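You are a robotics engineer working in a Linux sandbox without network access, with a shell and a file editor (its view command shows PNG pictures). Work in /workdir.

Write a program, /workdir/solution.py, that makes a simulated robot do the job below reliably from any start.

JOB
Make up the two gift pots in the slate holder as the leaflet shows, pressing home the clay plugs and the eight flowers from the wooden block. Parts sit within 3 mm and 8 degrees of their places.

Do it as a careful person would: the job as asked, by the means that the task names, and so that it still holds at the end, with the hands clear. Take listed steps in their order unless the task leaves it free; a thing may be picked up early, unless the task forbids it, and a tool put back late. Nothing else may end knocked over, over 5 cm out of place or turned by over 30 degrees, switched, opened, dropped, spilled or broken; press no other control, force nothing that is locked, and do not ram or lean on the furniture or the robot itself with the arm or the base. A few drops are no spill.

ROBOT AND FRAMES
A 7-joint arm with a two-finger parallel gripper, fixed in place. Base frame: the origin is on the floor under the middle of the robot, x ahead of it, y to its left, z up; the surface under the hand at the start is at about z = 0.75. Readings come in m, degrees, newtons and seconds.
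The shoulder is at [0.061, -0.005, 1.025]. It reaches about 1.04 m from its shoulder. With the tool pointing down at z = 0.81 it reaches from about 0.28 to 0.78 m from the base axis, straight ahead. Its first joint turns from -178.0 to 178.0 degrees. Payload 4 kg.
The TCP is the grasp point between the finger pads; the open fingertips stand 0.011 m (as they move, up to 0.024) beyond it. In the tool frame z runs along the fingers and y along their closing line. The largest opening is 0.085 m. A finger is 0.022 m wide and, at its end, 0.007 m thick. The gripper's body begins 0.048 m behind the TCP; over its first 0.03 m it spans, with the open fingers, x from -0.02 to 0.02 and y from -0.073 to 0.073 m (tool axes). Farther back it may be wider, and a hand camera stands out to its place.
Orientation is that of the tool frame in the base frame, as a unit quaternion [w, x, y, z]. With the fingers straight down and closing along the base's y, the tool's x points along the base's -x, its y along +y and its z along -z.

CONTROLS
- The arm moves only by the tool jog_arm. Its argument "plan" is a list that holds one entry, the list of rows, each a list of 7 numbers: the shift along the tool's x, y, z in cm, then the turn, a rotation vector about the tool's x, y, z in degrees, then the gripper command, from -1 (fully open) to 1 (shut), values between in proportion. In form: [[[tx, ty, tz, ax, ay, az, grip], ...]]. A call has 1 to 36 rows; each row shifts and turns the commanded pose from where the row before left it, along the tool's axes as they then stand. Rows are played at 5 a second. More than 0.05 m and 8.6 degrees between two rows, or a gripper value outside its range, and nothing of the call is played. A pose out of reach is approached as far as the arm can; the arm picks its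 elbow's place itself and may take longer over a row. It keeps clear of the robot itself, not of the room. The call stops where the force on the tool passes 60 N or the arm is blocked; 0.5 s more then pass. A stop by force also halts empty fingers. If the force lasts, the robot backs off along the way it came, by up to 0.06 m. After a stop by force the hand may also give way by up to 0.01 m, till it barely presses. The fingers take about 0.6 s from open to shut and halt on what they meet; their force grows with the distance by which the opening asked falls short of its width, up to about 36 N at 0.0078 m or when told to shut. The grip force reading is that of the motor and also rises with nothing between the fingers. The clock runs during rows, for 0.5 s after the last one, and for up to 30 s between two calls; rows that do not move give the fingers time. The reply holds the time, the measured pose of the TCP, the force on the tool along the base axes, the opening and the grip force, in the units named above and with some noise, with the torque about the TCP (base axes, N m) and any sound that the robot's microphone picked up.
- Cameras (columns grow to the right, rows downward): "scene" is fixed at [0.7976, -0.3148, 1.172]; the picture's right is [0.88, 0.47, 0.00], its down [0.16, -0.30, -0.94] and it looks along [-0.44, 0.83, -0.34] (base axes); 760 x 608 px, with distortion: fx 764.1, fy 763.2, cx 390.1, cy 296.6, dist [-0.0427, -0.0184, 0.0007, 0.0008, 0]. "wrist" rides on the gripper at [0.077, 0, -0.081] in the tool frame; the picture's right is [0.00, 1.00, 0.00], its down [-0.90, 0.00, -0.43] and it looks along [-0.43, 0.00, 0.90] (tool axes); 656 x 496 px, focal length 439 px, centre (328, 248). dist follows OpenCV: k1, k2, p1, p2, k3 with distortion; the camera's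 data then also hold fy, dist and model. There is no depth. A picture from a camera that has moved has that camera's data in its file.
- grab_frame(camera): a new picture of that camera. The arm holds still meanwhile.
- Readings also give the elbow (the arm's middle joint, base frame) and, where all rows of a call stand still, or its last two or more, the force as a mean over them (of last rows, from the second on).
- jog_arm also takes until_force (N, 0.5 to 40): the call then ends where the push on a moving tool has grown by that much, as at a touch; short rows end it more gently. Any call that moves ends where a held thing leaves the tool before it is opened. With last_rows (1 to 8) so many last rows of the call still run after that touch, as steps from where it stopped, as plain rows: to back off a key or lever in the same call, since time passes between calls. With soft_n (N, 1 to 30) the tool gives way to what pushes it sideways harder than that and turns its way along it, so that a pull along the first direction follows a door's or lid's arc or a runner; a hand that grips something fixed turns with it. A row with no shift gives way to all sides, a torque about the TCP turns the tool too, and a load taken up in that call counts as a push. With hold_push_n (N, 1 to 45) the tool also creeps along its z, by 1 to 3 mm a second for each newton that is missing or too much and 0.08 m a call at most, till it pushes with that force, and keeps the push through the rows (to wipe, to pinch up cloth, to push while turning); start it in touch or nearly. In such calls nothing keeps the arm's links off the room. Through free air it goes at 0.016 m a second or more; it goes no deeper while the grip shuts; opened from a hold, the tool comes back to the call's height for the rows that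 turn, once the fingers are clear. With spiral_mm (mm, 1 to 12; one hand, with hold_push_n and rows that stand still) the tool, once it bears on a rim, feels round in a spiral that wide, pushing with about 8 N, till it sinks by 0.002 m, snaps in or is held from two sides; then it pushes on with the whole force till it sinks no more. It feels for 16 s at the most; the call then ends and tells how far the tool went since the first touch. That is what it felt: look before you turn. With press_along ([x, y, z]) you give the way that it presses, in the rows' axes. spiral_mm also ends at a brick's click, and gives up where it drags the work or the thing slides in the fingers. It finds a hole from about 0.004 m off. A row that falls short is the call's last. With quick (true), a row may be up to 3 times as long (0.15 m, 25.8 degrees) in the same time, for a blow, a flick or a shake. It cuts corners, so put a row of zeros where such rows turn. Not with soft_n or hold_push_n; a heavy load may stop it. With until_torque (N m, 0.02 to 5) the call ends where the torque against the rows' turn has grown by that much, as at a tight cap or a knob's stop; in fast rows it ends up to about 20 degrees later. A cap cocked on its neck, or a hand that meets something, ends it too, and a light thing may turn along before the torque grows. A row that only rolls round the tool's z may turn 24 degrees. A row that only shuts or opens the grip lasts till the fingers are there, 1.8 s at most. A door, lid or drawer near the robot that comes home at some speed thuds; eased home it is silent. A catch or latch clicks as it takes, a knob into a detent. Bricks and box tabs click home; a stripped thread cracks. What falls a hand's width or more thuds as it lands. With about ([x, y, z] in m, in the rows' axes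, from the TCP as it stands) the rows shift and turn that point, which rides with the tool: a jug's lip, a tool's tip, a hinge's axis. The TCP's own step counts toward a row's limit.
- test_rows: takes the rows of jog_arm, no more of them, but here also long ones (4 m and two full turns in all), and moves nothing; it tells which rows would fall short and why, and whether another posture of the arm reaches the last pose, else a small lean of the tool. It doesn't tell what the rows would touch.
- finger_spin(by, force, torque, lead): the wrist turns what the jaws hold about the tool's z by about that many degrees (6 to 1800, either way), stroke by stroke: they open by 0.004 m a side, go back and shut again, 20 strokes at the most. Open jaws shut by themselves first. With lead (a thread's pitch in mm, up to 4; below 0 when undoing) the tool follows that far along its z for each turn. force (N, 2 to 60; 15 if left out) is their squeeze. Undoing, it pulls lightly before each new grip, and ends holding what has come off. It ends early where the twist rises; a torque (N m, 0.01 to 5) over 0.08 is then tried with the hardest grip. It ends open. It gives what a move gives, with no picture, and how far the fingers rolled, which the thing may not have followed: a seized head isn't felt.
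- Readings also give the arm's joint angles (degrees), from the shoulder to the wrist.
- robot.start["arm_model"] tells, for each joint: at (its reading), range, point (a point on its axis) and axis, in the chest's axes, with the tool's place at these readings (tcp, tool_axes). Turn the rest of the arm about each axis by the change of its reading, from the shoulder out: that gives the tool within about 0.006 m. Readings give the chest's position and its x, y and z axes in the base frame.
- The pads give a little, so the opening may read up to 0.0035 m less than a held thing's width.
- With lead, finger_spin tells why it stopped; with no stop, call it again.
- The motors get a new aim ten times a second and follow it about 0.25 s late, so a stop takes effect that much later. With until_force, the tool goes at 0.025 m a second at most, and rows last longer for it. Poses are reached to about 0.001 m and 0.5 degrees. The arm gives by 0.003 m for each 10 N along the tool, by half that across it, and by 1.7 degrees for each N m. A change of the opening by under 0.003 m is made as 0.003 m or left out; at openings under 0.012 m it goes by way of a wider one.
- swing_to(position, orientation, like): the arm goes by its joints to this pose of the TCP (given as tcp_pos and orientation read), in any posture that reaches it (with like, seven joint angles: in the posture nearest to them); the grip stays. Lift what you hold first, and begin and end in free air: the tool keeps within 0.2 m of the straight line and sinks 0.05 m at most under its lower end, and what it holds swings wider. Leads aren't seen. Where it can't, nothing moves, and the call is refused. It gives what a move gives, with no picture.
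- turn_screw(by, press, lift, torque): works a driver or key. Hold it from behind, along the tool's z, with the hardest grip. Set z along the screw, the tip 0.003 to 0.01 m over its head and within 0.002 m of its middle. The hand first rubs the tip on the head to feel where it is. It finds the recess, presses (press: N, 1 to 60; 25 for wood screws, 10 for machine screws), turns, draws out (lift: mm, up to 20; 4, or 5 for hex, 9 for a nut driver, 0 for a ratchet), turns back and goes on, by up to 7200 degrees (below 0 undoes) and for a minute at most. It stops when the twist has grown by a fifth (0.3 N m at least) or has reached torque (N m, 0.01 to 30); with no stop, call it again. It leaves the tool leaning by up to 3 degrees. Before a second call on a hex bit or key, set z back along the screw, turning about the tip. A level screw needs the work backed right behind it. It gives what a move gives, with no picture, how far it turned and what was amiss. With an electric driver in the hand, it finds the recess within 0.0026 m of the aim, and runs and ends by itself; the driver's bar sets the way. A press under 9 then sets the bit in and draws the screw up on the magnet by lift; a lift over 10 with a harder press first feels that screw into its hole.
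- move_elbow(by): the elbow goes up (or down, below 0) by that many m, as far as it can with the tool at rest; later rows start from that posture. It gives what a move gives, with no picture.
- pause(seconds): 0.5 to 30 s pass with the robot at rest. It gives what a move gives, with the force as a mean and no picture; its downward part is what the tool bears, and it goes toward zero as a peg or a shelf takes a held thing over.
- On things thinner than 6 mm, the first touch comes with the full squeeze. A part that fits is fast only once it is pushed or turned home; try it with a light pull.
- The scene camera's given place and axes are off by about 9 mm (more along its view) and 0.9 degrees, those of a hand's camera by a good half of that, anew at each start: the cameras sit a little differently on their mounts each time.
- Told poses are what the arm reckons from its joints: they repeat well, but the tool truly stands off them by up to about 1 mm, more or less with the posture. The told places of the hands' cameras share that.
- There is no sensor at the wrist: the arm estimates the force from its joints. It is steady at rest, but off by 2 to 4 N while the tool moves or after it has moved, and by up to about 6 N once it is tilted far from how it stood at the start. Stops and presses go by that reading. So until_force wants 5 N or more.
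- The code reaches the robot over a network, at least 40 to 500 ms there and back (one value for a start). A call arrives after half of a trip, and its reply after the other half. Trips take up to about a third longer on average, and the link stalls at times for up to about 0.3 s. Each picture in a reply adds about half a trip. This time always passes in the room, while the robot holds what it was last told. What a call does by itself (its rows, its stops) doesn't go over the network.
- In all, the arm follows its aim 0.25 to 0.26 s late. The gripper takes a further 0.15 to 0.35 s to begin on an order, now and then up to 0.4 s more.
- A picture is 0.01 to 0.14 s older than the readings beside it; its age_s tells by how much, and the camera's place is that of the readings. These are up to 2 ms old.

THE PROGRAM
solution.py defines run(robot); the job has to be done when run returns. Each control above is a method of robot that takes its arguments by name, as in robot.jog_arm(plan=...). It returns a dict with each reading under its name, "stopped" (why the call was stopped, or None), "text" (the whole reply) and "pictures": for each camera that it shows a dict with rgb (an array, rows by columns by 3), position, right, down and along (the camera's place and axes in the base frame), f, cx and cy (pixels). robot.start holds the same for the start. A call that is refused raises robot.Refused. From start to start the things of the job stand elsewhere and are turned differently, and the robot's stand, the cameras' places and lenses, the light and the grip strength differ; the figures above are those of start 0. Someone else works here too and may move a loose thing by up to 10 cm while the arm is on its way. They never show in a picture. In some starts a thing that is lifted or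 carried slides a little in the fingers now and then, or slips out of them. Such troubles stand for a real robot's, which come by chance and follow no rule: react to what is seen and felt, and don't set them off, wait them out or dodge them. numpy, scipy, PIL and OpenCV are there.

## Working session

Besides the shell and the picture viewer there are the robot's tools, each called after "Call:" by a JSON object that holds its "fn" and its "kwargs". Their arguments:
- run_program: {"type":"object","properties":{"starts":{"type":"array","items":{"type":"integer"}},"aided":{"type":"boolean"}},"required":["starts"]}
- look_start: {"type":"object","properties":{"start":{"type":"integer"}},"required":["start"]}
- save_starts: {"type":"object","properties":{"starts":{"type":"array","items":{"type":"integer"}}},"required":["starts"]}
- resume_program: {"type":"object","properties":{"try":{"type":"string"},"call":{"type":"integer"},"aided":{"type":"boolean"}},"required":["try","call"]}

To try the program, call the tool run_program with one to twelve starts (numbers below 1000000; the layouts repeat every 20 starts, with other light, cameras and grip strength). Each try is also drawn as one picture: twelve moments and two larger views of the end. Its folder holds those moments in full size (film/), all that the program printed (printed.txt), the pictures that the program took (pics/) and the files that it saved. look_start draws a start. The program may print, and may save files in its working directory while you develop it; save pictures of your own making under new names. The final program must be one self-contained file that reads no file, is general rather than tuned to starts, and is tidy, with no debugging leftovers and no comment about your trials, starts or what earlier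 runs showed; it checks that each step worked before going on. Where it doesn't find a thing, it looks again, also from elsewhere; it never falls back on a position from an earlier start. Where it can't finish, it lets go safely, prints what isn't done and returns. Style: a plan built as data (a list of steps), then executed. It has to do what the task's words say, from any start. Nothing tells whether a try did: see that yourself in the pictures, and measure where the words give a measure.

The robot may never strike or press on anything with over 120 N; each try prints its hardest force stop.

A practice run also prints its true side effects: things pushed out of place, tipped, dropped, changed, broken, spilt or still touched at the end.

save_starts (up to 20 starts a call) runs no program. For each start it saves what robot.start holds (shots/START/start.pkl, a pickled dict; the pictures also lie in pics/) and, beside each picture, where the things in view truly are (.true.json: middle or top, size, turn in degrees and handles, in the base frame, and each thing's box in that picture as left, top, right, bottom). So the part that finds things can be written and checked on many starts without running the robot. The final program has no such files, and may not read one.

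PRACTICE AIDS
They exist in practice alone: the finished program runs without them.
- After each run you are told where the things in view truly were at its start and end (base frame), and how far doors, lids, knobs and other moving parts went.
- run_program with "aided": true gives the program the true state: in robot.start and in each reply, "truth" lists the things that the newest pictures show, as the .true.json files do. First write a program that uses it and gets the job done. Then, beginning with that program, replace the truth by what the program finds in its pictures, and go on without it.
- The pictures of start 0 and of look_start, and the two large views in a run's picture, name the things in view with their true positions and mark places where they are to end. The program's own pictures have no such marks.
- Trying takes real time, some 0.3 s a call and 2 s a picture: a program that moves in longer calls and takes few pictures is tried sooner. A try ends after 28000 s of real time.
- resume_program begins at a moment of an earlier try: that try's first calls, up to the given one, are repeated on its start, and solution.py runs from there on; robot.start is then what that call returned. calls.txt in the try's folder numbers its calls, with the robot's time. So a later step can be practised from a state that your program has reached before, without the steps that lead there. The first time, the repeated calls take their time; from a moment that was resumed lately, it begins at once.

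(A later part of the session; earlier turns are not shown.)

```bash
cd /workdir && sed -n 420,560p src/e_job.py; cat src/z_debug.py
```

```text
            eye, tip = (T @ self.arm.mount)[:3, 3], (T @ self.hold)[:3, 3]
            ray = unit(tip - eye)
            behind = apply(inverse(bench.board), eye + ray * (BOARD_TOP - eye[2]) / ray[2])
            room = min(norm(np.cross(things - eye, ray), axis=1).min(), (BOARD.size / 2 - np.abs(behind))[:2].min())
            options.append((T, 5 * norm(shift) + 100 * max(0, 0.04 - room)))
        view = self.look_from(self.choose(options, flower.width))
        T = view.tool @ self.hold
        tip = stem_tip(view, apply(T, flower.waist * UP), T[:3, 3])
        if tip is None:
            raise Setback(f"the stem of the {flower.name} is not to be seen")
        head, ray = apply(T, flower.waist * UP) - view.camera[:3, 3], view.ray(tip)
        far = head @ ray + np.sqrt(max(0, flower.waist ** 2 - norm(np.cross(head, ray)) ** 2))
        T = turned(T, apply(T, flower.waist * UP), aligning(T[:3, 2], head - far * ray))
        debug_hold(self, inverse(view.tool) @ T)  #DBG
        self.hold = inverse(view.tool) @ T

    def plantings(self, hold, plug, hole):
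        """Tool poses that have a stem, held like this, home in its hole."""
        foot = self.bench.in_plug(plug, hole)[:3, 3]
        outward = yaw_of(self.bench.poses[plug]) + bearing(HOLES[hole])
        stem = hand_down(outward) @ hold[:3, 2]
        upright = turn(np.cross(stem, UP), max(0, angle(stem, UP) - 1.5)) @ hand_down(outward)
        return [(pose(foot - R @ hold[:3, 3], R), 0) for R in (turn("z", heading) @ upright for heading in HEADINGS)]

    def insert(self, plug, hole):
        """Bring the held flower's stem over its hole by sight and feel it in. True if it also went home."""
        arm, bench, flower = self.arm, self.bench, self.held
        width = flower.width + RELEASE / 2
        self.sight_stem(self.choose(self.plantings(self.hold, plug, hole), width, plug, 0.06))
        home = self.approach(plug, lambda: self.plantings(self.hold, plug, hole), width, 0.06, plug)
        arm.move(raised(home, PLANTED_DEPTH + 0.008), step=0.015)
        view = self.look()
        if not bench.confirm(plug, view, 0.003):
            raise Setback(f"the {plug.name} has moved")
        error = bench.in_plug(plug, hole)[:3, 3] - (view.tool @ self.hold)[:3, 3]
        debug("aim", error * 1000)  #DBG
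        home, snaps = pose(error) @ view.tool, arm.snaps
        arm.move(raised(home, PLANTED_DEPTH + 0.006))
        for _ in range(4):
            before = arm.at[2, 3]
            left = arm.feel_toward(raised(home, 0.001), 5, step=0.0015)
            if left < 0.002 or arm.snaps > snaps or before - arm.at[2, 3] < 0.0006:
                break
        if left > 0.008 and arm.snaps == snaps and self.grips(flower):
            short = PLANTED_DEPTH - 0.001 - (arm.at[2, 3] - home[2, 3])
            debug("short", short * 1000)  #DBG
            self.hold = inverse(arm.at) @ raised(arm.at @ self.hold, short if short > -0.009 else 0)
            raise Setback(f"the {flower.name} does not go in")
        fast = self.grips(flower) and self.press(home, snaps, 22)
        debug("depth", (home[2, 3] - arm.at[2, 3] + PLANTED_DEPTH) * 1000, "snap", arm.snaps - snaps)  #DBG
        return fast

    def plant(self, flower, plug, hole):
        """Set a flower into its hole, see that it stands there, and press it home."""
        bench, fast = self.bench, False

        def price(hold):
            return self.cheapest(self.plantings(hold, plug, hole), flower.width + RELEASE / 2, plug, 0.07)[1]

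        if (plug, hole) not in bench.planted:
            if not self.held:
                self.fetch(flower, price)
            if abs(self.hold[0, 2]) > 0.7:
                self.swivel_stem(price)
            fast = self.insert(plug, hole)
            self.let_go()
            share = bench.has_colour(flower, bench.in_plug(plug, hole), [self.look()])
            debug("head", share)  #DBG
            if share < 0.3:
                raise Setback(f"the {flower.name} does not stand in its hole")
            bench.planted[plug, hole] = flower
        if not fast and not self.press_from_above(
                plug, lambda: apply(bench.in_plug(plug, hole), flower.shape.height * UP), 20, (plug, hole)):
            del bench.planted[plug, hole]
            raise Setback(f"the {flower.name} did not go home")

    # ---- after a setback, and at the end

    def recover(self):
        """Come up clear of everything, with the fingers open unless they hold a part."""
        arm = self.arm
        if not self.held and arm.width < OPEN - 0.025:
            arm.open_to(arm.width + 0.02)
        arm.move(at_height(arm.at, max(arm.at[2, 3], 0.95)), step=0.02)

    def finish(self):
        """Put down what is still held, and lift the hand away."""
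        self.recover()
        if self.held:
            self.stand_aside()
        self.arm.open_to(OPEN)
        self.arm.move(at_height(self.arm.at, max(self.arm.at[2, 3], 1.05)))
        self.look_from(self.above(self.bench.poses[HOLDER][:3, 3], 0.4))  #DBG


# ---------------------------------------------------------------- the plan

OUTER_HOLES = ("front", "back left", "back right")
PLAN = [
    ("look over the bench", Worker.survey, ()),
    ("true up the camera", Worker.true_up_camera, ()),
    ("count the flowers", Worker.count_flowers, ()),
    ("find the holder's front", Worker.face_holder, ()),
    ("white pot into the left socket", Worker.put_in, (WHITE_POT, "left")),
    ("blue pot into the right socket", Worker.put_in, (BLUE_POT, "right")),
    ("green plug into the white pot", Worker.put_in, (GREEN_PLUG, "left")),
    ("press the green plug home", Worker.press_plug, (GREEN_PLUG,)),
    ("brown plug into the blue pot", Worker.put_in, (BROWN_PLUG, "right")),
    ("press the brown plug home", Worker.press_plug, (BROWN_PLUG,)),
    *[(f"bunny tail into the green plug, {hole}", Worker.plant, (BUNNY_TAIL, GREEN_PLUG, hole)) for hole in OUTER_HOLES],
    *[(f"statice into the brown plug, {hole}", Worker.plant, (STATICE, BROWN_PLUG, hole)) for hole in OUTER_HOLES],
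    ("cotton boll into the green plug, middle", Worker.plant, (COTTON_BOLL, GREEN_PLUG, "middle")),
    ("straw flower into the brown plug, middle", Worker.plant, (STRAW_FLOWER, BROWN_PLUG, "middle")),
]
TRIES = 6


def carry_out(worker, name, action, arguments):
    for _ in range(TRIES):
        try:
            debug("=====", name); debug_state(worker, name)  #DBG
            worker.arm.raise_elbow()
            action(worker, *arguments)
            return True
        except (Setback, worker.robot.Refused) as setback:
            print(f"{name}: {setback}")
            debug("SETBACK", setback)  #DBG
            with suppress(worker.robot.Refused):
                worker.recover()
    return False


def run(robot):
    worker, steps = Worker(robot), list(PLAN)
    while steps and carry_out(worker, *steps[0]):
        steps.pop(0)
    carry_out(worker, "clear the hand", Worker.finish, ())
    print("Not done: " + "; ".join(name for name, *_ in steps) if steps else "Both gift pots are made up.")


import pickle, time
np.set_printoptions(precision=4, suppress=True, linewidth=200)
DBG = dict(calls=0, pics=[], f=None, truth=[], t0=time.time())
def debug(*a):
    if DBG['f'] is None: DBG['f'] = open('debug.txt', 'w', buffering=1)
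    def f(x):
        if isinstance(x, (float, np.floating)): return '%.3g' % x
        if isinstance(x, list): return '[' + ' '.join(f(y) for y in x) + ']'
        if isinstance(x, np.ndarray): return str(np.round(x, 4) if np.abs(x).max() < 1.3 else np.round(x, 1))
        return str(x)
    print(DBG['calls'], *[f(x) for x in a], file=DBG['f'])
def debug_reply(arm):
    r = arm.reply
    if r is not arm.robot.start: DBG['calls'] += 1
    extra = [l[:170] for l in r['text'].split('\n') if not l.startswith(('t:', 'tcp_pos', 'orientation', 'wrist_', 'gripper_', 'joint', 'elbow', 'chest', 'mean force', 'truth'))]
    debug('  jog', '%.0f' % r['t'], np.round(arm.at[:3, 3] * 1000, 1), 'F', np.round(r['wrist_force'], 1).tolist(), 'w', arm.width * 1000, 'g', r['gripper_force'], 'J3', r['joint angles'][2], 'J7', r['joint angles'][6], *extra)
def debug_picture(arm, reply):
    DBG['calls'] += 1; DBG['truth'] = reply.get('truth') or []
    with open('views.pkl', 'ab') as f: pickle.dump((DBG['calls'], arm.mount, arm.width, DBG['truth']), f)
def near_truth(part, c):
    key = {'slate holder': 'slate', 'flower block': 'flower block', 'white pot': 'white gift', 'blue pot': 'blue gift', 'green plug': 'green clay', 'brown plug': 'brown clay'}.get(part.name, 'wired ' + part.name)
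    ts = [t for t in DBG['truth'] if t['name'].startswith(key)]
    return min(ts, key=lambda t: norm(c - t['centre'])) if ts else None
def centre(shape, T): return apply(T, [0, 0, shape.height / 2])
def debug_fit(bench, part, T, score, view):
    c = centre(part.shape, T); t = near_truth(part, c)
    debug('fit', part.name, c, 'yaw %.1f tilt %.1f' % (yaw_of(T), tilt_of(T)), 'score', score, *(('err', np.round((c - t['centre']) * 1000, 1).tolist(), wrap(yaw_of(T) - t['yaw'], 60), t['tilt']) if t else ()))
def debug_tip(view, olive, guess, tip, gain):
    debug('tip', guess, tip - guess, 'gain', gain)
def debug_hold(w, H):
    p = w.held; c = centre(p.shape, w.arm.at @ H); t = near_truth(p, c)
    debug('hold', p.name, np.round(H[:3, 3] * 1000, 1).tolist(), 'change', np.round((H[:3, 3] - w.hold[:3, 3]) * 1000, 1).tolist(), angle(H[:3, 2], w.hold[:3, 2]),
          *(('truth in hand', np.round(apply(inverse(w.arm.at), t['centre']) * 1000, 1).tolist(), 'mine', np.round(centre(p.shape, H) * 1000, 1).tolist(), 'tilt', t['tilt']) if t else ()))

ALL = {p.name: p for p in (HOLDER, BLOCK, WHITE_POT, BLUE_POT, GREEN_PLUG, BROWN_PLUG, *FLOWERS)}
def debug_state(w, name):
    b = w.bench; L = lambda a: None if a is None else np.array(a).tolist()
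    S = dict(call=DBG['calls'], step=name, mount=L(w.arm.mount), grip=w.arm.grip, board=L(b.board), grey=L(b.grey), poses={p.name: L(T) for p, T in b.poses.items()},
             seated={p.name: s for p, s in b.seated.items()}, rack={h: f.name for h, f in b.rack.items()}, planted={(p.name, h): f.name for (p, h), f in b.planted.items()},
             held=w.held and w.held.name, hold=L(w.hold))
    with open('states.txt', 'a') as f: print(repr(S), file=f)
def resumed(robot, S):
    w = Worker(robot); b = w.bench; A = lambda a: None if a is None else np.array(a)
    w.arm.mount, w.arm.grip, b.board, b.grey = A(S['mount']), S['grip'], A(S['board']), A(S['grey'])
    b.poses = {ALL[p]: A(T) for p, T in S['poses'].items()}; b.seated = {ALL[p]: s for p, s in S['seated'].items()}
    b.rack = {h: ALL[f] for h, f in S['rack'].items()}; b.planted = {(ALL[p], h): ALL[f] for (p, h), f in S['planted'].items()}
    w.held, w.hold = ALL.get(S['held']), A(S['hold']); DBG['calls'] = S['call']
    return w, PLAN[[s[0] for s in PLAN].index(S['step']):]
```

```bash
cd /workdir && cat src/b_vision.py src/d_bench.py
```

```text
# ---------------------------------------------------------------- pictures

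TOLD_MOUNT = pose([0.0767, 0, -0.0813], turn("y", -25.59) @ turn("z", 90))  # the wrist camera in the tool frame
STANDING = (0.004, 0.004, 0.002, 0.003, 0.003, 0.1)  # how far a fit may move a pose: x, y, z, and turns about them
LOOSE = (0.004, 0.004, 0.003, 0.08, 0.08, 0.2)


def sample(image, uv):
    flat = np.asarray(uv, np.float32).reshape(-1, 2)
    padded = np.zeros((len(flat) // 1024 * 1024 + 1024, 2), np.float32)
    padded[:len(flat)] = np.clip(flat, -9, 9999)
    values = cv2.remap(image, padded.reshape(-1, 1024, 2), None, cv2.INTER_LINEAR)
    return values.reshape(len(padded), -1)[:len(flat)].reshape(np.shape(uv)[:-1] + image.shape[2:])


class View:
    """A picture of the wrist camera, with the place it was taken from."""

    def __init__(self, picture, mount):
        told = pose(picture["position"], np.column_stack([picture[k] for k in ("right", "down", "along")]))
        self.tool = told @ inverse(TOLD_MOUNT)
        self.camera = self.tool @ mount
        self.f, self.centre = picture["f"], np.array([picture["cx"], picture["cy"]]) - 0.5
        self.rgb = np.float32(picture["rgb"])
        self.smooth = cv2.GaussianBlur(self.rgb, (0, 0), 1.0)
        self.tone = cv2.GaussianBlur(np.sqrt(self.rgb), (0, 0), 0.7)
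        self.clear = np.pad(np.ones(np.array(self.rgb.shape[:2]) - 8, np.uint8), 4)
        self.grains = {}

    def without(self, hulls):
        """The same view, taking no notice of the pixels that each set of points encloses."""
        view = copy.copy(self)
        view.clear, view.grains = self.clear.copy(), {}
        for points in hulls:
            if apply(inverse(self.camera), points)[:, 2].min() > 0.005:
                cv2.fillConvexPoly(view.clear, cv2.convexHull(self.project(points).astype(np.int32)), 0)
        return view

    def project(self, points):
        q = (points - self.camera[:3, 3]) @ self.camera[:3, :3]
        return q[..., :2] / np.maximum(q[..., 2:], 1e-3) * self.f + self.centre

    def ray(self, uv):
        return self.camera[:3, :3] @ unit(np.r_[uv - self.centre, self.f])

    def shows(self, uv):
        return sample(self.clear, uv) > 0

    def eye(self, T):
        return apply(inverse(T), self.camera[:3, 3])

    def trace(self, edges, T):
        """Edge points of a shape at pose T: their places, their pixels and their normals in the picture."""
        P = apply(T, edges[:, :3])
        uv = self.project(P)
        t = unit(self.project(P + 1e-4 * edges[:, 3:] @ T[:3, :3].T) - uv)
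        return P, uv, np.c_[t[:, 1], -t[:, 0]]

    def grain(self, blur):
        """For each pixel the direction of its edge (as a doubled angle), and whether the pixel counts."""
        if blur not in self.grains:
            gx, gy = (cv2.Sobel(self.tone, -1, *d, scale=1 / 8) for d in ((1, 0), (0, 1)))
            xx, yy, xy = (gx * gx).sum(axis=2), (gy * gy).sum(axis=2), (gx * gy).sum(axis=2)
            field = cv2.GaussianBlur(np.dstack([xx - yy, 2 * xy]) / (xx + yy + 0.03)[..., None], (0, 0), blur)
            self.grains[blur] = np.dstack([field * self.clear[..., None], self.clear])
        return self.grains[blur]

    def roughness(self):
        light = cv2.GaussianBlur(self.tone.sum(axis=2), (0, 0), 1.2)
        slope = np.hypot(cv2.Sobel(light, -1, 1, 0), cv2.Sobel(light, -1, 0, 1)) / (light + 1)
        return cv2.GaussianBlur(np.minimum(slope, 0.1), (0, 0), 4)

    def nearest_edges(self, uv, normals, reach):
        """How many pixels along each normal the next edge lies, and whether there is one."""
        s = np.arange(-reach - 1, reach + 1.01, 0.5)
        cuts = uv[:, None] + s[:, None] * normals[:, None]
        along = normals[:, None, ::-1] * [-1, 1]
        tones = sum(sample(self.tone, cuts + k * along) for k in (-1.5, 0, 1.5)) / 3
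        g = norm(tones[:, 2:] - tones[:, :-2], axis=2)
        a, b, c, s = g[:, :-2], g[:, 1:-1], g[:, 2:], s[2:-2]
        merit = np.where((b >= a) & (b >= c) & (b > 0.12), np.minimum(b, 1) * np.exp(-(s / reach) ** 2), 0)
        best = np.arange(len(uv)), merit.argmax(axis=1)
        offset = s[best[1]] + 0.25 * (a - c)[best] / np.minimum((a - 2 * b + c)[best], -1e-6)
        return offset, (merit[best] > 0) & self.shows(uv)


def scores(shape, T, shifts, views, blur, coarse=False, least=0.6):
    """How well the pictures' edges follow the shape's (1 at best), for each shift of pose T.

    The score falls off if less than the share least of the shape is in sight.
    """
    total, count, whole = 0, 0, 0
    for view in views:
        P, uv, n = view.trace(shape.outline(view.eye(T))[::2] if coarse else shape.edges(view.eye(T)), T)
        weight = 1 / np.exp(-cdist(uv, uv, "sqeuclidean") / 16).sum(axis=1)
        axes = view.camera[:3, :3]
        q = np.float32((P - view.camera[:3, 3]) @ axes) + np.float32(shifts @ axes)[:, None]
        seen = sample(view.grain(blur), q[..., :2] * (view.f / q[..., 2:]) + np.float32(view.centre))
        total += seen[..., 0] @ (weight * (n[:, 0] ** 2 - n[:, 1] ** 2)) + seen[..., 1] @ (weight * 2 * n[:, 0] * n[:, 1])
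        count += seen[..., 2] @ weight
        whole = max(whole, weight.sum())
    return total / np.maximum(count, least * whole)


def best_near(shape, T, shifts, spins, views, blur, axis=UP, coarse=False):
    """The best scoring pose among the shifts of T and its spins about the shape's middle."""
    tries = [turned(T, middle(shape, T), turn(axis, spin)) for spin in spins]
    s = np.array([scores(shape, S, shifts, views, blur, coarse) for S in tries])
    i, j = np.unravel_index(s.argmax(), s.shape)
    return pose(shifts[j]) @ tries[i], s.max()


def fit(shape, T, views, slack, reaches=(5, 4, 3, 2, 2), least=0.6):
    """Draw the shape's edges onto those of the pictures. Gives the pose and its score."""
    slack, moved = np.array(slack), np.zeros(6)
    for reach in reaches:
        J, r = [], []
        for view in views:
            P, uv, n = view.trace(shape.edges(view.eye(T)), T)
            offset, found = view.nearest_edges(uv, n, reach)
            slope = np.stack([((view.project(P + 1e-4 * e) - uv) * n).sum(axis=1) * 1e4 for e in np.eye(3)], axis=1)
            J.append(np.c_[slope, np.cross(P - T[:3, 3], slope)][found] * slack)
            r.append(offset[found])
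        J, r, step = np.vstack(J), np.concatenate(r), np.zeros(6)
        for _ in range(8):
            w = 1 / (1 + ((r - J @ step) / max(0.5, reach / 4)) ** 2)
            step = np.linalg.solve(J.T * w @ J + 4 * np.eye(6), J.T @ (w * r) - 4 * moved)
        moved += step
        shift, spin = np.split(step * slack, 2)
        T = pose(T[:3, 3] + shift, Rotation.from_rotvec(spin).as_matrix() @ T[:3, :3])
    return T, scores(shape, T, np.zeros((1, 3)), views, 0.5, least=least)[0]


def true_mount(picture):
    """Where the camera really sits on the hand, from how it sees the open fingers; and the fit's score."""
    view, T = View(picture, TOLD_MOUNT), np.eye(4)
    view.camera = TOLD_MOUNT
    for half, step, blur in ((0.02, 0.001, 3), (0.001, 0.00025, 1)):
        T, _ = best_near(PADS, T, grid(*[span(half, step)] * 3), [0], [view], blur)
    T, score = fit(PADS, T, [view], [0.01] * 6, (5, 4, 3, 2, 2, 1.5))
    return inverse(T) @ TOLD_MOUNT, score


def lettering(view, holder):
    """How brightly a line of text stands out on the side of the holder that faces its -y."""
    face = apply(holder, grid(span(0.018, 0.001), [-0.042], np.arange(1, 30) / 1000)).reshape(-1, 29, 3)
    light = np.log(sample(view.rgb, view.project(face)).mean(axis=2) + 4)
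    return np.median(light[:, 10:20].max(axis=1) - np.maximum(light[:, :10].min(axis=1), light[:, 20:].min(axis=1)))


def stem_tip(view, head, tip):
    """The pixel where a stem ends that is expected to run from head to tip, or None if no stem shows.

    The stem is a thin line that is greener than what lies on both sides of it.
    """
    log = np.log(cv2.GaussianBlur(view.rgb, (0, 0), 0.8) + 4)
    green = log @ np.float32([-0.1, 0.8, -1])
    head, tip = view.project(np.array([head, tip]))
    along = unit(tip - head)
    across, steps = along[::-1] * [-1, 1], np.arange(25, 320)
    offsets = grid(span(8, 2), span(0.3, 0.008))
    tracks = head + steps[:, None] * along + (offsets[:, :1] + offsets[:, 1:] * steps)[..., None] * across
    ridge = np.mean([sample(green, tracks + k * across) for k in (-1, 0, 1)], axis=0)
    ridge -= np.maximum(*[sample(green, tracks + k * across) for k in (-8, 8)])
    level = 0.15
    for _ in range(2):
        sums = np.cumsum(np.clip(ridge, 0, 4 * level) - level, axis=1)
        gain = sums - np.minimum.accumulate(sums[:, :50], axis=1)[:, np.minimum(np.arange(len(steps)), 49)]
        track, end = np.unravel_index(gain.argmax(), gain.shape)
        level = max(0.05, np.median(ridge[track, max(0, end - 15):end + 1]) / 2)
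    debug("tip", tip, tracks[track, end] - tip, "gain", gain.max(), "level", level)  #DBG
    return tracks[track, end] if gain.max() > 10 * level else None


# ---------------------------------------------------------------- what lies where

SURE = 0.55  # the score from which a fit is believed


class Bench:
    """What is known of the things on the table, and how to find them in pictures."""

    def __init__(self):
        self.board, self.grey = None, None
        self.poses = {}  # the holder, the block, pots, plugs, and flowers that have fallen
        self.seated = {}  # pot or plug: side of the holder
        self.rack = {}  # hole of the block: flower
        self.planted = {}  # (plug, hole): flower

    def shape_of(self, part):
        if part is HOLDER:
            return holder_shape(self.seated.values())
        return POTTED if part.shape is PLUG and part in self.seated else part.shape

    def seat(self, part, side):
        """Where the foot of a pot or plug belongs."""
        return apply(self.poses[HOLDER], SOCKETS[side] + (PLUG_SEAT * UP if part.shape is PLUG else 0))

    def in_rack(self, hole):
        return self.poses[BLOCK] @ pose(RACK[hole])

    def in_plug(self, plug, hole):
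        return pose(apply(self.poses[plug], HOLES[hole]) - PLANTED_DEPTH * UP)

    def standing_flowers(self, without=None):
        return ([(flower, self.in_rack(hole)) for hole, flower in self.rack.items() if hole != without] +
                [(flower, self.in_plug(*place)) for place, flower in self.planted.items() if place != without])

    def has_lost(self, flower):
        return [kind for kind, _ in self.standing_flowers()].count(flower) < FLOWERS[flower]

    def past_flowers(self, view):
        return view.without([apply(T, hull) for flower, T in self.standing_flowers() for hull in flower.shape.hulls])

    def bodies(self, without=None):
        """Points on each thing."""
        things = [(part, T) for part, T in self.poses.items() if part is not without]
        return [apply(T, part.shape.body) for part, T in things + self.standing_flowers(without)]

    def obstacles(self, without=None):
        """The things, and a funnel round the board beyond which the leaflet and other things stand."""
        x, y, _ = BOARD.size / 2
        behind = [(s, y + 0.02 + h / 2, h) for s, h in grid(span(0.46, 0.02), np.arange(0, 0.28, 0.02))]
        beside = [(side * (x + 0.08 + h / 2), s, h) for side, s, h in grid((1, -1), span(y, 0.02), np.arange(0, 0.15, 0.02))]
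        return np.vstack(self.bodies(without) + [apply(self.board, behind + beside)])

    def highest_between(self, a, b):
        points = np.vstack(self.bodies() + [[[*a[:2], BOARD_TOP + PLUG.height]]])
        near = cdist(points[:, :2], np.linspace(a[:2], b[:2], 20)).min(axis=1) < 0.14
        return points[near, 2].max()

    def spots(self, part):
        """A grid over the board and the table round it, each point at the height at which the part would rest there."""
        points = apply(self.board, grid(span(0.49, 0.005), span(0.24, 0.005), [0]))
        bases = [] if isinstance(part.shape, Slab) else [base for base in (HOLDER, BLOCK) if base in self.poses]
        for slab, T in [(BOARD, self.board)] + [(base.shape, self.poses[base]) for base in bases]:
            over = (np.abs(apply(inverse(T), points)) < slab.size / 2 + 0.003)[:, :2].all(axis=1)
            points[over, 2] = T[2, 3] + slab.height
        if HOLDER in bases and isinstance(part.shape, Lathe):
            points = np.vstack([points] + [self.seat(part, side) for side in SOCKETS])
        return points

    def mismatch(self, rgb, colour):
        """Under 1 where the pixels may be of this colour."""
        log = np.log((rgb + 4) / (self.grey + 4))
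        seen = np.stack([log.mean(axis=-1), log[..., 0] - log[..., 1], log[..., 2] - log[..., 1]], axis=-1)
        leeway = 0.22 + 0.25 * np.hypot(*colour[1:3])
        return norm((seen - colour[:3]) / [colour[3], leeway, leeway], axis=-1)

    def coloured(self, points, colour, views):
        """For each point the share of the views in which it has this colour."""
        shown = np.array([view.shows(view.project(points)) for view in views])
        match = np.array([self.mismatch(sample(view.smooth, view.project(points)), colour) < 1 for view in views])
        return (shown & match).sum(axis=0) / np.maximum(shown.sum(axis=0), 1)

    def has_colour(self, part, T, views):
        """The share of the part at pose T that has its colour. A lying flower must show its stem, too."""
        if part not in FLOWERS:
            return self.coloured(apply(T, part.shape.height * 0.8 * UP) + disc(0.012, 0.006), part.colour, views).mean()
        head = self.coloured(middle(part.shape, T) + disc(0.004, 0.002), part.colour, views).mean()
        stem = self.coloured(apply(T, line([0, 0, 0], (part.waist - 0.015) * UP, 12)[:, :3]), STEM_COLOUR, views).mean()
        return head if tilt_of(T) < 20 else min(head, stem)

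    def find_board(self, views):
        """The board is the plain rectangle. Its y axis is set to point away from the robot."""
        axis, kernel = span(0.7, 0.005), span(0.45, 0.005)
        centre = np.mean([view.camera[:3, 3] for view in views], axis=0) * [1, 1, 0]
        points = centre + grid(axis, axis, [BOARD_TOP])
        rough = np.min([np.where(v.shows(v.project(points)), sample(v.roughness(), v.project(points)), 1) for v in views], axis=0)
        plain = np.float32(rough < np.sort(rough)[int(BOARD.size[:2].prod() / 2 / 0.005 ** 2)]).reshape(len(axis), -1)
        guesses = []
        for yaw in range(0, 180, 3):
            beyond = (np.abs(grid(kernel, kernel, [0]) @ turn("z", yaw)) - BOARD.size / 2)[:, :2].max(axis=1)
            weights = np.float32(beyond < -0.005) - 2 * (np.abs(beyond - 0.01) < 0.015)
            share = cv2.filter2D(plain, -1, weights.reshape(len(kernel), -1))
            guesses.append((at_height(pose(points[share.argmax()], turn("z", yaw)), TABLE_TOP), share.max()))
        guesses = [best_near(BOARD, T, disc(0.06, 0.004), span(2, 1), views, 2)[0] for T, _ in best(guesses, 4)]
        (T, score), = best([fit(BOARD, T, views, STANDING) for T in guesses], 1)
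        debug("board", T[:3, 3], yaw_of(T), score)  #DBG
        if score < 0.3:
            return False
        away = T[:3, 1] @ (T[:3, 3] - SHOULDER) > 0
        self.board = pose([*T[:2, 3], TABLE_TOP], turn("z", yaw_of(T) + (0 if away else 180)))
        top = apply(self.board, grid(span(0.33, 0.01), span(0.15, 0.01), [BOARD.height]))
        self.grey = np.median(np.vstack([sample(v.rgb, v.project(top))[v.shows(v.project(top))] for v in views]), axis=0)
        return True

    def refit_board(self, view):
        self.board = at_height(fit(BOARD, self.board, [view], STANDING, (8, 6, 4, 3, 2))[0], TABLE_TOP)

    def board_edges(self):
        """Points along the foot of the board's edges, each with the direction that leads away from the board."""
        half, edges = BOARD.size / 2, []
        for i, side in ((0, 1), (0, -1), (1, 1), (1, -1)):
            out, along = side * self.board[:3, i], self.board[:3, 1 - i]
            edges += [(self.board[:3, 3] + half[i] * out + s * along, out) for s in span(half[1 - i] - 0.04, 0.03)]
        return edges

    def find(self, part, views):
        """Search the whole bench for a part, standing or lying."""
        shape, spots, views = self.shape_of(part), self.spots(part), [self.past_flowers(view) for view in views]
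        rests = [] if part in FLOWERS else [(np.eye(4), range(0, 180, 5) if isinstance(shape, Slab) else [0])]
        rests += [(shape.resting(part.lies_at), range(0, 360, 3 if part in FLOWERS else 12))] if part.lies_at else []
        fits = []
        for rest, spins in rests:
            likely = spots[self.coloured(spots + middle(shape, rest), part.colour, views) > 0.5]
            tiles, guesses = np.floor(likely[:, :2] / 0.1), []
            for tile in np.unique(tiles, axis=0):
                here = likely[(tiles == tile).all(axis=1)]
                centre = here.mean(axis=0)
                guesses.append(best_near(shape, pose(centre) @ rest, here - centre, spins, views, 2.5, coarse=True))
            fits += [self.closer(part, T, views, 0.006) for T, _ in best(guesses, 8)]
            if any(score > 0.7 for _, score in fits):
                break
        debug("find", part.name, [score for _, score in best(fits, 3)])  #DBG
        return bool(fits) and self.believe(part, *best(fits, 1)[0])

    def closer(self, part, T, views, reach):
        """The best pose of a part within reach of T, and its score."""
        shape, upright = self.shape_of(part), tilt_of(T) < 20
        if reach:
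            spins = [0] if upright and isinstance(shape, Lathe) else span(9, 3)
            T, _ = best_near(shape, T, disc(reach, reach / 6), spins, views, 2, coarse=True)
        T, score = fit(shape, T, views, STANDING if upright or part in FLOWERS else LOOSE, least=0.6 if reach else 0.3)
        if reach and upright and part.shape is PLUG:
            T, _ = best_near(shape, T, disc(0, 1), span(60, 5), views, 1)
            T, score = fit(shape, T, views, STANDING)
        return T, score * (part is HOLDER or part is BLOCK or part in self.seated or self.has_colour(part, T, views) > 0.5)

    def believe(self, part, T, score):
        """Note a part's pose if its score allows. What sits in the holder moves with it."""
        if score < SURE:
            return False
        if part in (HOLDER, BLOCK) and part in self.poses:
            if abs(wrap(yaw_of(T) - yaw_of(self.poses[part]))) > 90:
                T = T @ pose(rotation=turn("z", 180))
            for other in self.seated if part is HOLDER else ():
                self.poses[other] = T @ inverse(self.poses[HOLDER]) @ self.poses[other]
        self.poses[part] = T
        return True

    def confirm(self, part, view, reach=0.012):
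        """Is the part still about where it was? If so its pose is brought up to date."""
        view = self.past_flowers(view)
        T, score = self.closer(part, self.poses[part], [view], 0)
        moved, better = self.closer(part, self.poses[part], [view], reach)
        debug("  direct", score, "searched", better)  #DBG
        if better > score + 0.04:
            T, score = moved, better
        debug_fit(self, part, T, score, view)  #DBG
        return self.believe(part, T, score)

    def read_rack(self, view):
        """Note which flower stands in which hole of the block."""
        self.rack = {}
        for hole in range(len(RACK)):
            (flower, share), = best([(f, self.has_colour(f, self.in_rack(hole), [view])) for f in FLOWERS], 1)
            if share > 0.6:
                self.rack[hole] = flower
        debug("rack", [f.name[:3] for f in self.rack.values()])  #DBG


def best(scored, n):
    return sorted(scored, key=lambda pair: -pair[1])[:n]
```

```bash
cd /workdir && ls runs | tail -40 | tr '\n' ' '; echo; for d in runs/0{19,20,21,22,23,25}_*; do awk -v d=$d '/=====/{s=$0} / depth /{ if ($NF==0) print d, s, "|", $0 } /SETBACK/{print d, $0}' $d/debug.txt; done; cat t_slide2.py
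```

```text
010_start33 011_start60 011_start61 011_start62 011_start63 011_start64 011_start65 012_start62 013_start62 014_start62 015_start62 017_start66 018_start67 019_start68 019_start69 019_start70 019_start71 019_start72 019_start74 019_start75 019_start76 019_start77 019_start78 019_start79 019_start80 020_start80 021_start80 022_start80 023_start80 024_start80 025_start81 025_start82 025_start83 025_start84 025_start85 025_start86 025_start87 025_start89 025_start93 025_start98 
runs/019_start69 271 SETBACK the cotton boll does not go in
runs/019_start69 282 SETBACK the cotton boll does not go in
runs/019_start69 293 SETBACK the cotton boll does not go in
runs/019_start72 234 ===== statice into the brown plug, back right | 257 depth 17.9 snap 0
runs/019_start76 179 ===== statice into the brown plug, front | 203 depth 18.8 snap 0
runs/019_start76 311 SETBACK the straw flower does not go in
runs/019_start78 146 SETBACK the bunny tail does not go in
runs/019_start78 157 SETBACK the bunny tail does not go in
runs/019_start78 168 SETBACK the bunny tail does not go in
runs/019_start80 46 SETBACK out of reach
runs/019_start80 47 SETBACK out of reach
runs/019_start80 48 SETBACK out of reach
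runs/020_start80 64 SETBACK the fingers did not get the green plug
runs/020_start80 112 SETBACK the brown plug does not go in
runs/020_start80 193 SETBACK the arm was stopped on its way
runs/020_start80 196 SETBACK the bunny tail slipped out of the fingers
runs/020_start80 227 SETBACK the green plug does not stay in sight
runs/020_start80 246 SETBACK the green plug does not stay in sight
runs/020_start80 265 SETBACK the green plug does not stay in sight
runs/020_start80 268 SETBACK the arm was stopped on its way
runs/020_start80 272 SETBACK the bunny tail slipped out of the fingers
runs/023_start80 64 SETBACK the fingers did not get the green plug
runs/025_start82 53 SETBACK the fingers did not get the green plug
runs/025_start82 182 SETBACK the bunny tail slipped out of the fingers
runs/025_start83 298 SETBACK the straw flower does not go in
runs/025_start85 170 SETBACK the bunny tail does not go in
runs/025_start86 171 SETBACK the bunny tail does not go in
runs/025_start86 278 SETBACK the cotton boll does not go in
runs/025_start87 24 SETBACK the flower block has moved
runs/025_start87 32 SETBACK the flower block has moved
runs/025_start87 40 SETBACK the flower block has moved
runs/025_start87 48 SETBACK the flower block has moved
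runs/025_start87 56 SETBACK the flower block has moved
runs/025_start87 68 SETBACK not all flowers are to be seen
runs/025_start87 73 SETBACK not all flowers are to be seen
runs/025_start87 78 SETBACK not all flowers are to be seen
runs/025_start87 83 SETBACK not all flowers are to be seen
runs/025_start87 88 SETBACK not all flowers are to be seen
runs/025_start87 93 SETBACK not all flowers are to be seen
runs/025_start93 25 SETBACK the fingers did not get the white pot
runs/025_start93 201 SETBACK the statice sprig does not go in
runs/025_start93 212 SETBACK the statice sprig does not go in
runs/025_start93 228 ===== statice into the brown plug, back left | 250 depth 18 snap 0
runs/025_start93 253 SETBACK the statice sprig does not stand in its hole
runs/025_start93 273 SETBACK the statice sprig is not to be seen
runs/025_start93 293 SETBACK the statice sprig is not to be seen
runs/025_start93 312 SETBACK the statice sprig is not to be seen
runs/025_start93 331 SETBACK the statice sprig is not to be seen
runs/025_start93 351 SETBACK the statice sprig is not to be seen
import pickle,numpy as np
D=pickle.load(open('v/slide.pkl','rb'))
def ch(rgb): l=np.log(rgb+4); return np.stack([l[...,0]-l[...,1],l[...,2]-l[...,1],l.mean(-1)],-1)
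print('stem chroma vs grey',np.mean([ch(d[5])-ch(d[6]) for d in D],0),np.std([ch(d[5])-ch(d[6]) for d in D],0))
for name in ('ref','const'):
  for sig in ((0.1,0.15,9),(0.12,0.25,9),(0.15,0.3,1.0),(0.1,0.25,0.7)):
    R=[]
    for run,n,fl,dy,rgb,ref,grey in D:
        c=ch(ref) if name=='ref' else ch(grey)+[-0.12,-0.6,-0.9]
        s=np.exp(-(((ch(rgb)-c)/sig)**2).sum(-1)).mean(1)
        a=np.arange(-14,15); R.append((abs(dy)>1.9,s[abs(a)>=3].max()-s[abs(a)<=1].max(),run,n,round(dy,1),a[s.argmax()]))
    pos=sorted(r[1] for r in R if r[0]); neg=sorted(R,key=lambda r:-r[1]); neg=[r for r in neg if not r[0]]
    print(name,sig,'pos',np.round(pos,2),'neg top',[(round(r[1],2),r[2][-2:],r[3],r[4]) for r in neg[:5]])
```

```bash
cd /workdir && cat util.py; cat slides.py end_check.py drift.py mkexp.py hook_drop.py
```

```text
import cv2, numpy as np
def sheet(ims, path, cols=3, scale=1.0):
    ims=[cv2.resize(i,None,fx=scale,fy=scale,interpolation=cv2.INTER_AREA if scale<1 else cv2.INTER_CUBIC) for i in ims]
    h=max(i.shape[0] for i in ims); w=max(i.shape[1] for i in ims)
    rows=(len(ims)+cols-1)//cols
    out=np.zeros((rows*h,cols*w,3),np.uint8)
    for k,i in enumerate(ims):
        if i.ndim==2: i=np.dstack([i]*3)
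        out[k//cols*h:k//cols*h+i.shape[0],k%cols*w:k%cols*w+i.shape[1]]=i
    cv2.imwrite(path,out[:,:,::-1])
import glob, json
def pics(run, cam='wrist'):
    out=[]
    for f in sorted(glob.glob(f'runs/{run}/pics/*_{cam}.png')):
        p=json.load(open(f[:-4]+'.json')); p={k:(np.array(v) if isinstance(v,list) else v) for k,v in p.items()}
        p['rgb']=cv2.imread(f)[:,:,::-1].copy(); p['n']=int(f.split('/')[-1].split('_')[0]); out.append(p)
    return out
def truth(start):
    T={}
    for c in ['scene','wrist']:
        for t in json.load(open(f'shots/{start%20}/pics/000_{c}.true.json'))['things']: T.setdefault(t['name'],{})[tuple(t['centre'])]=t
    return {k:list(v.values()) for k,v in T.items()}
import pickle
def log(run):
    return pickle.load(open(f'runs/{run}/log.pkl','rb'))
def things(L):
    T={}
    for l in L:
        for t in l[2]: T.setdefault(t['name'],{})[tuple(t['centre'])]=t
    return {k:list(v.values()) for k,v in T.items()}
def views(run):
    """dict: my call number -> (picture, mount, width, truth)"""
    L=[]
    with open(f'runs/{run}/views.pkl','rb') as f:
        while True:
            try: L.append(pickle.load(f))
            except EOFError: break
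    files=sorted(glob.glob(f'runs/{run}/pics/*_wrist.png'), key=lambda f:int(f.split('/')[-1].split('_')[0]))[1:]
    class D(dict):
        def __getitem__(s,k):
            f,l=dict.__getitem__(s,k)
            p=json.load(open(f[:-4]+'.json')); p={k:(np.array(v) if isinstance(v,list) else v) for k,v in p.items()}
            p['rgb']=cv2.imread(f)[:,:,::-1].copy()
            return (p,)+tuple(l[1:])
    if len(files)!=len(L): print('count differs',len(files),len(L))
    return D({l[0]:(f,l) for f,l in zip(files,L)})
def crops(run, ns, path='v/a.png', box=(90,400,180,480), cols=4, scale=1.3):
    V=views(run); ims=[]
    for n in ns:
        im=V[n][0]['rgb'][box[0]:box[1],box[2]:box[3]].copy(); cv2.putText(im,str(n),(5,20),0,0.6,(255,0,0),2); ims.append(im)
    sheet(ims,path,cols,scale)
import sys,re,glob,numpy as np
for d in sorted(glob.glob(f'runs/{sys.argv[1]}_*')):
    last=None; step=''
    for l in open(d+'/debug.txt'):
        if '=====' in l: last=None; step=l.split('=====')[1].strip()
        m=re.match(r'(\d+) hold .*truth in hand \[(.*?)\] mine \[(.*?)\] tilt (\d+)',l)
        if m:
            p=np.array(m.group(2).split(),float); q=np.array(m.group(3).split(),float)
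            if last is None and np.linalg.norm(p-q)>3.2: print(d[5:],m.group(1),step,'first off',p-q,m.group(4))
            if last is not None and np.linalg.norm(p-last)>1.9: print(d[5:],m.group(1),step,'slid',np.round(p-last,1),'tilt',m.group(4))
            last=p
        if 'SETBACK' in l or 'thud' in l or 'crack' in l or 'left the' in l or 'leaves' in l: print(d[5:],step,'|',l.strip()[:150])
import sys,glob,pickle,numpy as np
def load(d):
    L=[]
    with open(d+'/views.pkl','rb') as f:
        while True:
            try: L.append(pickle.load(f))
            except EOFError: break
    return L
def judge(tr):
    H=[t for t in tr if t['name'].startswith('slate')]
    if not H: return 'no holder'
    H=H[0]; a=np.radians(H['yaw']); R=np.array([[np.cos(a),np.sin(a),0],[-np.sin(a),np.cos(a),0],[0,0,1]])
    outer=[15*np.array([np.cos(b),np.sin(b)]) for b in np.radians([-90,30,150])]
    want={'white':[(-52,0,796)],'blue':[(52,0,796)],'green':[(-52,0,802)],'brown':[(52,0,802)],
      'wired bunny':[(-52+x,y,854) for x,y in outer],'wired statice':[(52+x,y,851) for x,y in outer],'wired cotton':[(-52,0,869)],'wired straw':[(52,0,868)]}
    out=[]
    for k,ps in want.items():
        got=[(R@(np.subtract(t['centre'],[*H['centre'][:2],0])*1000),t) for t in tr if t['name'].startswith(k)]
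        for p in ps:
            if not got: out.append(k+' unseen'); continue
            q,t=min(got,key=lambda g:np.linalg.norm(g[0]-p)); e=q-p
            s='%s %.1f'%(k.split()[-1][:3],np.hypot(*e[:2]))
            if abs(e[2])>0.5: s+=' Z%+.0f'%e[2]
            if t.get('tilt',0)>0: s+=' T%d'%t['tilt']
            if k in('green','brown'): s+=' %+d°'%((t['yaw']-H['yaw']+60)%120-60)
            out.append(s)
    return ' | '.join(out)
if __name__=='__main__':
  for d in sorted(sum([glob.glob(f'runs/{a}_*') for a in sys.argv[1:]],[])):
    print(d[5:],judge(load(d)[-1][3]))
import sys,re,glob,numpy as np
from end_check import load
for d in sorted(sum([glob.glob(f'runs/{a}_*') for a in sys.argv[1:]],[])):
    txt=open(d+'/debug.txt').read()
    marks=[(int(m.group(1)),m.group(2)) for m in re.finditer(r'(\d+) ===== (.*)',txt)]
    L=load(d); out={'green':[],'brown':[]}
    for n,name in marks+[(99999,'end')]:
        tr=[l for l in L if l[0]<=n]
        if not tr: continue
        tr=tr[-1][3]
        H=[t for t in tr if t['name'].startswith('slate')]
        for k,x in (('green',-52),('brown',52)):
            P=[t for t in tr if t['name'].startswith(k+' clay')]
            if H and P and P[0]['centre'][2]>0.795:
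                a=np.radians(H[0]['yaw']); R=np.array([[np.cos(a),np.sin(a)],[-np.sin(a),np.cos(a)]])
                e=R@np.subtract(P[0]['centre'],H[0]['centre'])[:2]*1000-[x,0]
                s='%+d/%.1f'%((P[0]['yaw']-H[0]['yaw']+60)%120-60,np.hypot(*e))
                if not out[k] or out[k][-1]!=s: out[k].append(s)
    print(d[5:],'G',*out['green'],'| B',*out['brown'])
"""mkexp.py run call nsteps [hookfile]: exp.py that resumes the program from a step's beginning"""
import sys,os
run,call,n=sys.argv[1],int(sys.argv[2]),int(sys.argv[3])
S=[l for l in open(f'runs/{run}/states.txt') if eval(l)['call']==call][-1]
hook=open(sys.argv[4]).read() if len(sys.argv)>4 else ''
open('exp.py','w').write(hook+f'''
def run(robot):
    worker, steps = resumed(robot, {S.strip()})
    steps = steps[:{n}]
    while steps and carry_out(worker, *steps[0]):
        steps.pop(0)
    carry_out(worker, "clear the hand", Worker.finish, ())
    print("Not done:", [s[0] for s in steps])
''')
os.system('python3 build.py exp.py')

_sight = Worker.sight_stem; _dropped = set(); _rng = np.random.default_rng(SEED)
def _sight_drop(self, near):
    key = len(self.bench.planted)
    if key not in _dropped:
        _dropped.add(key)
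        s = _rng.uniform(0.3, 1.0)
        p = (1 - s) * self.arm.at[:3, 3] + s * near[:3, 3] + _rng.normal(0, 0.03, 3)
        self.travel(pose([*p[:2], 1.0], self.arm.at[:3, :3]))
        debug('PRACTICE DROP at', p)
        self.arm.open_to(0.04); self.arm.open_to(0.006)
        self.check_grip()
    return _sight(self, near)
Worker.sight_stem = _sight_drop
```

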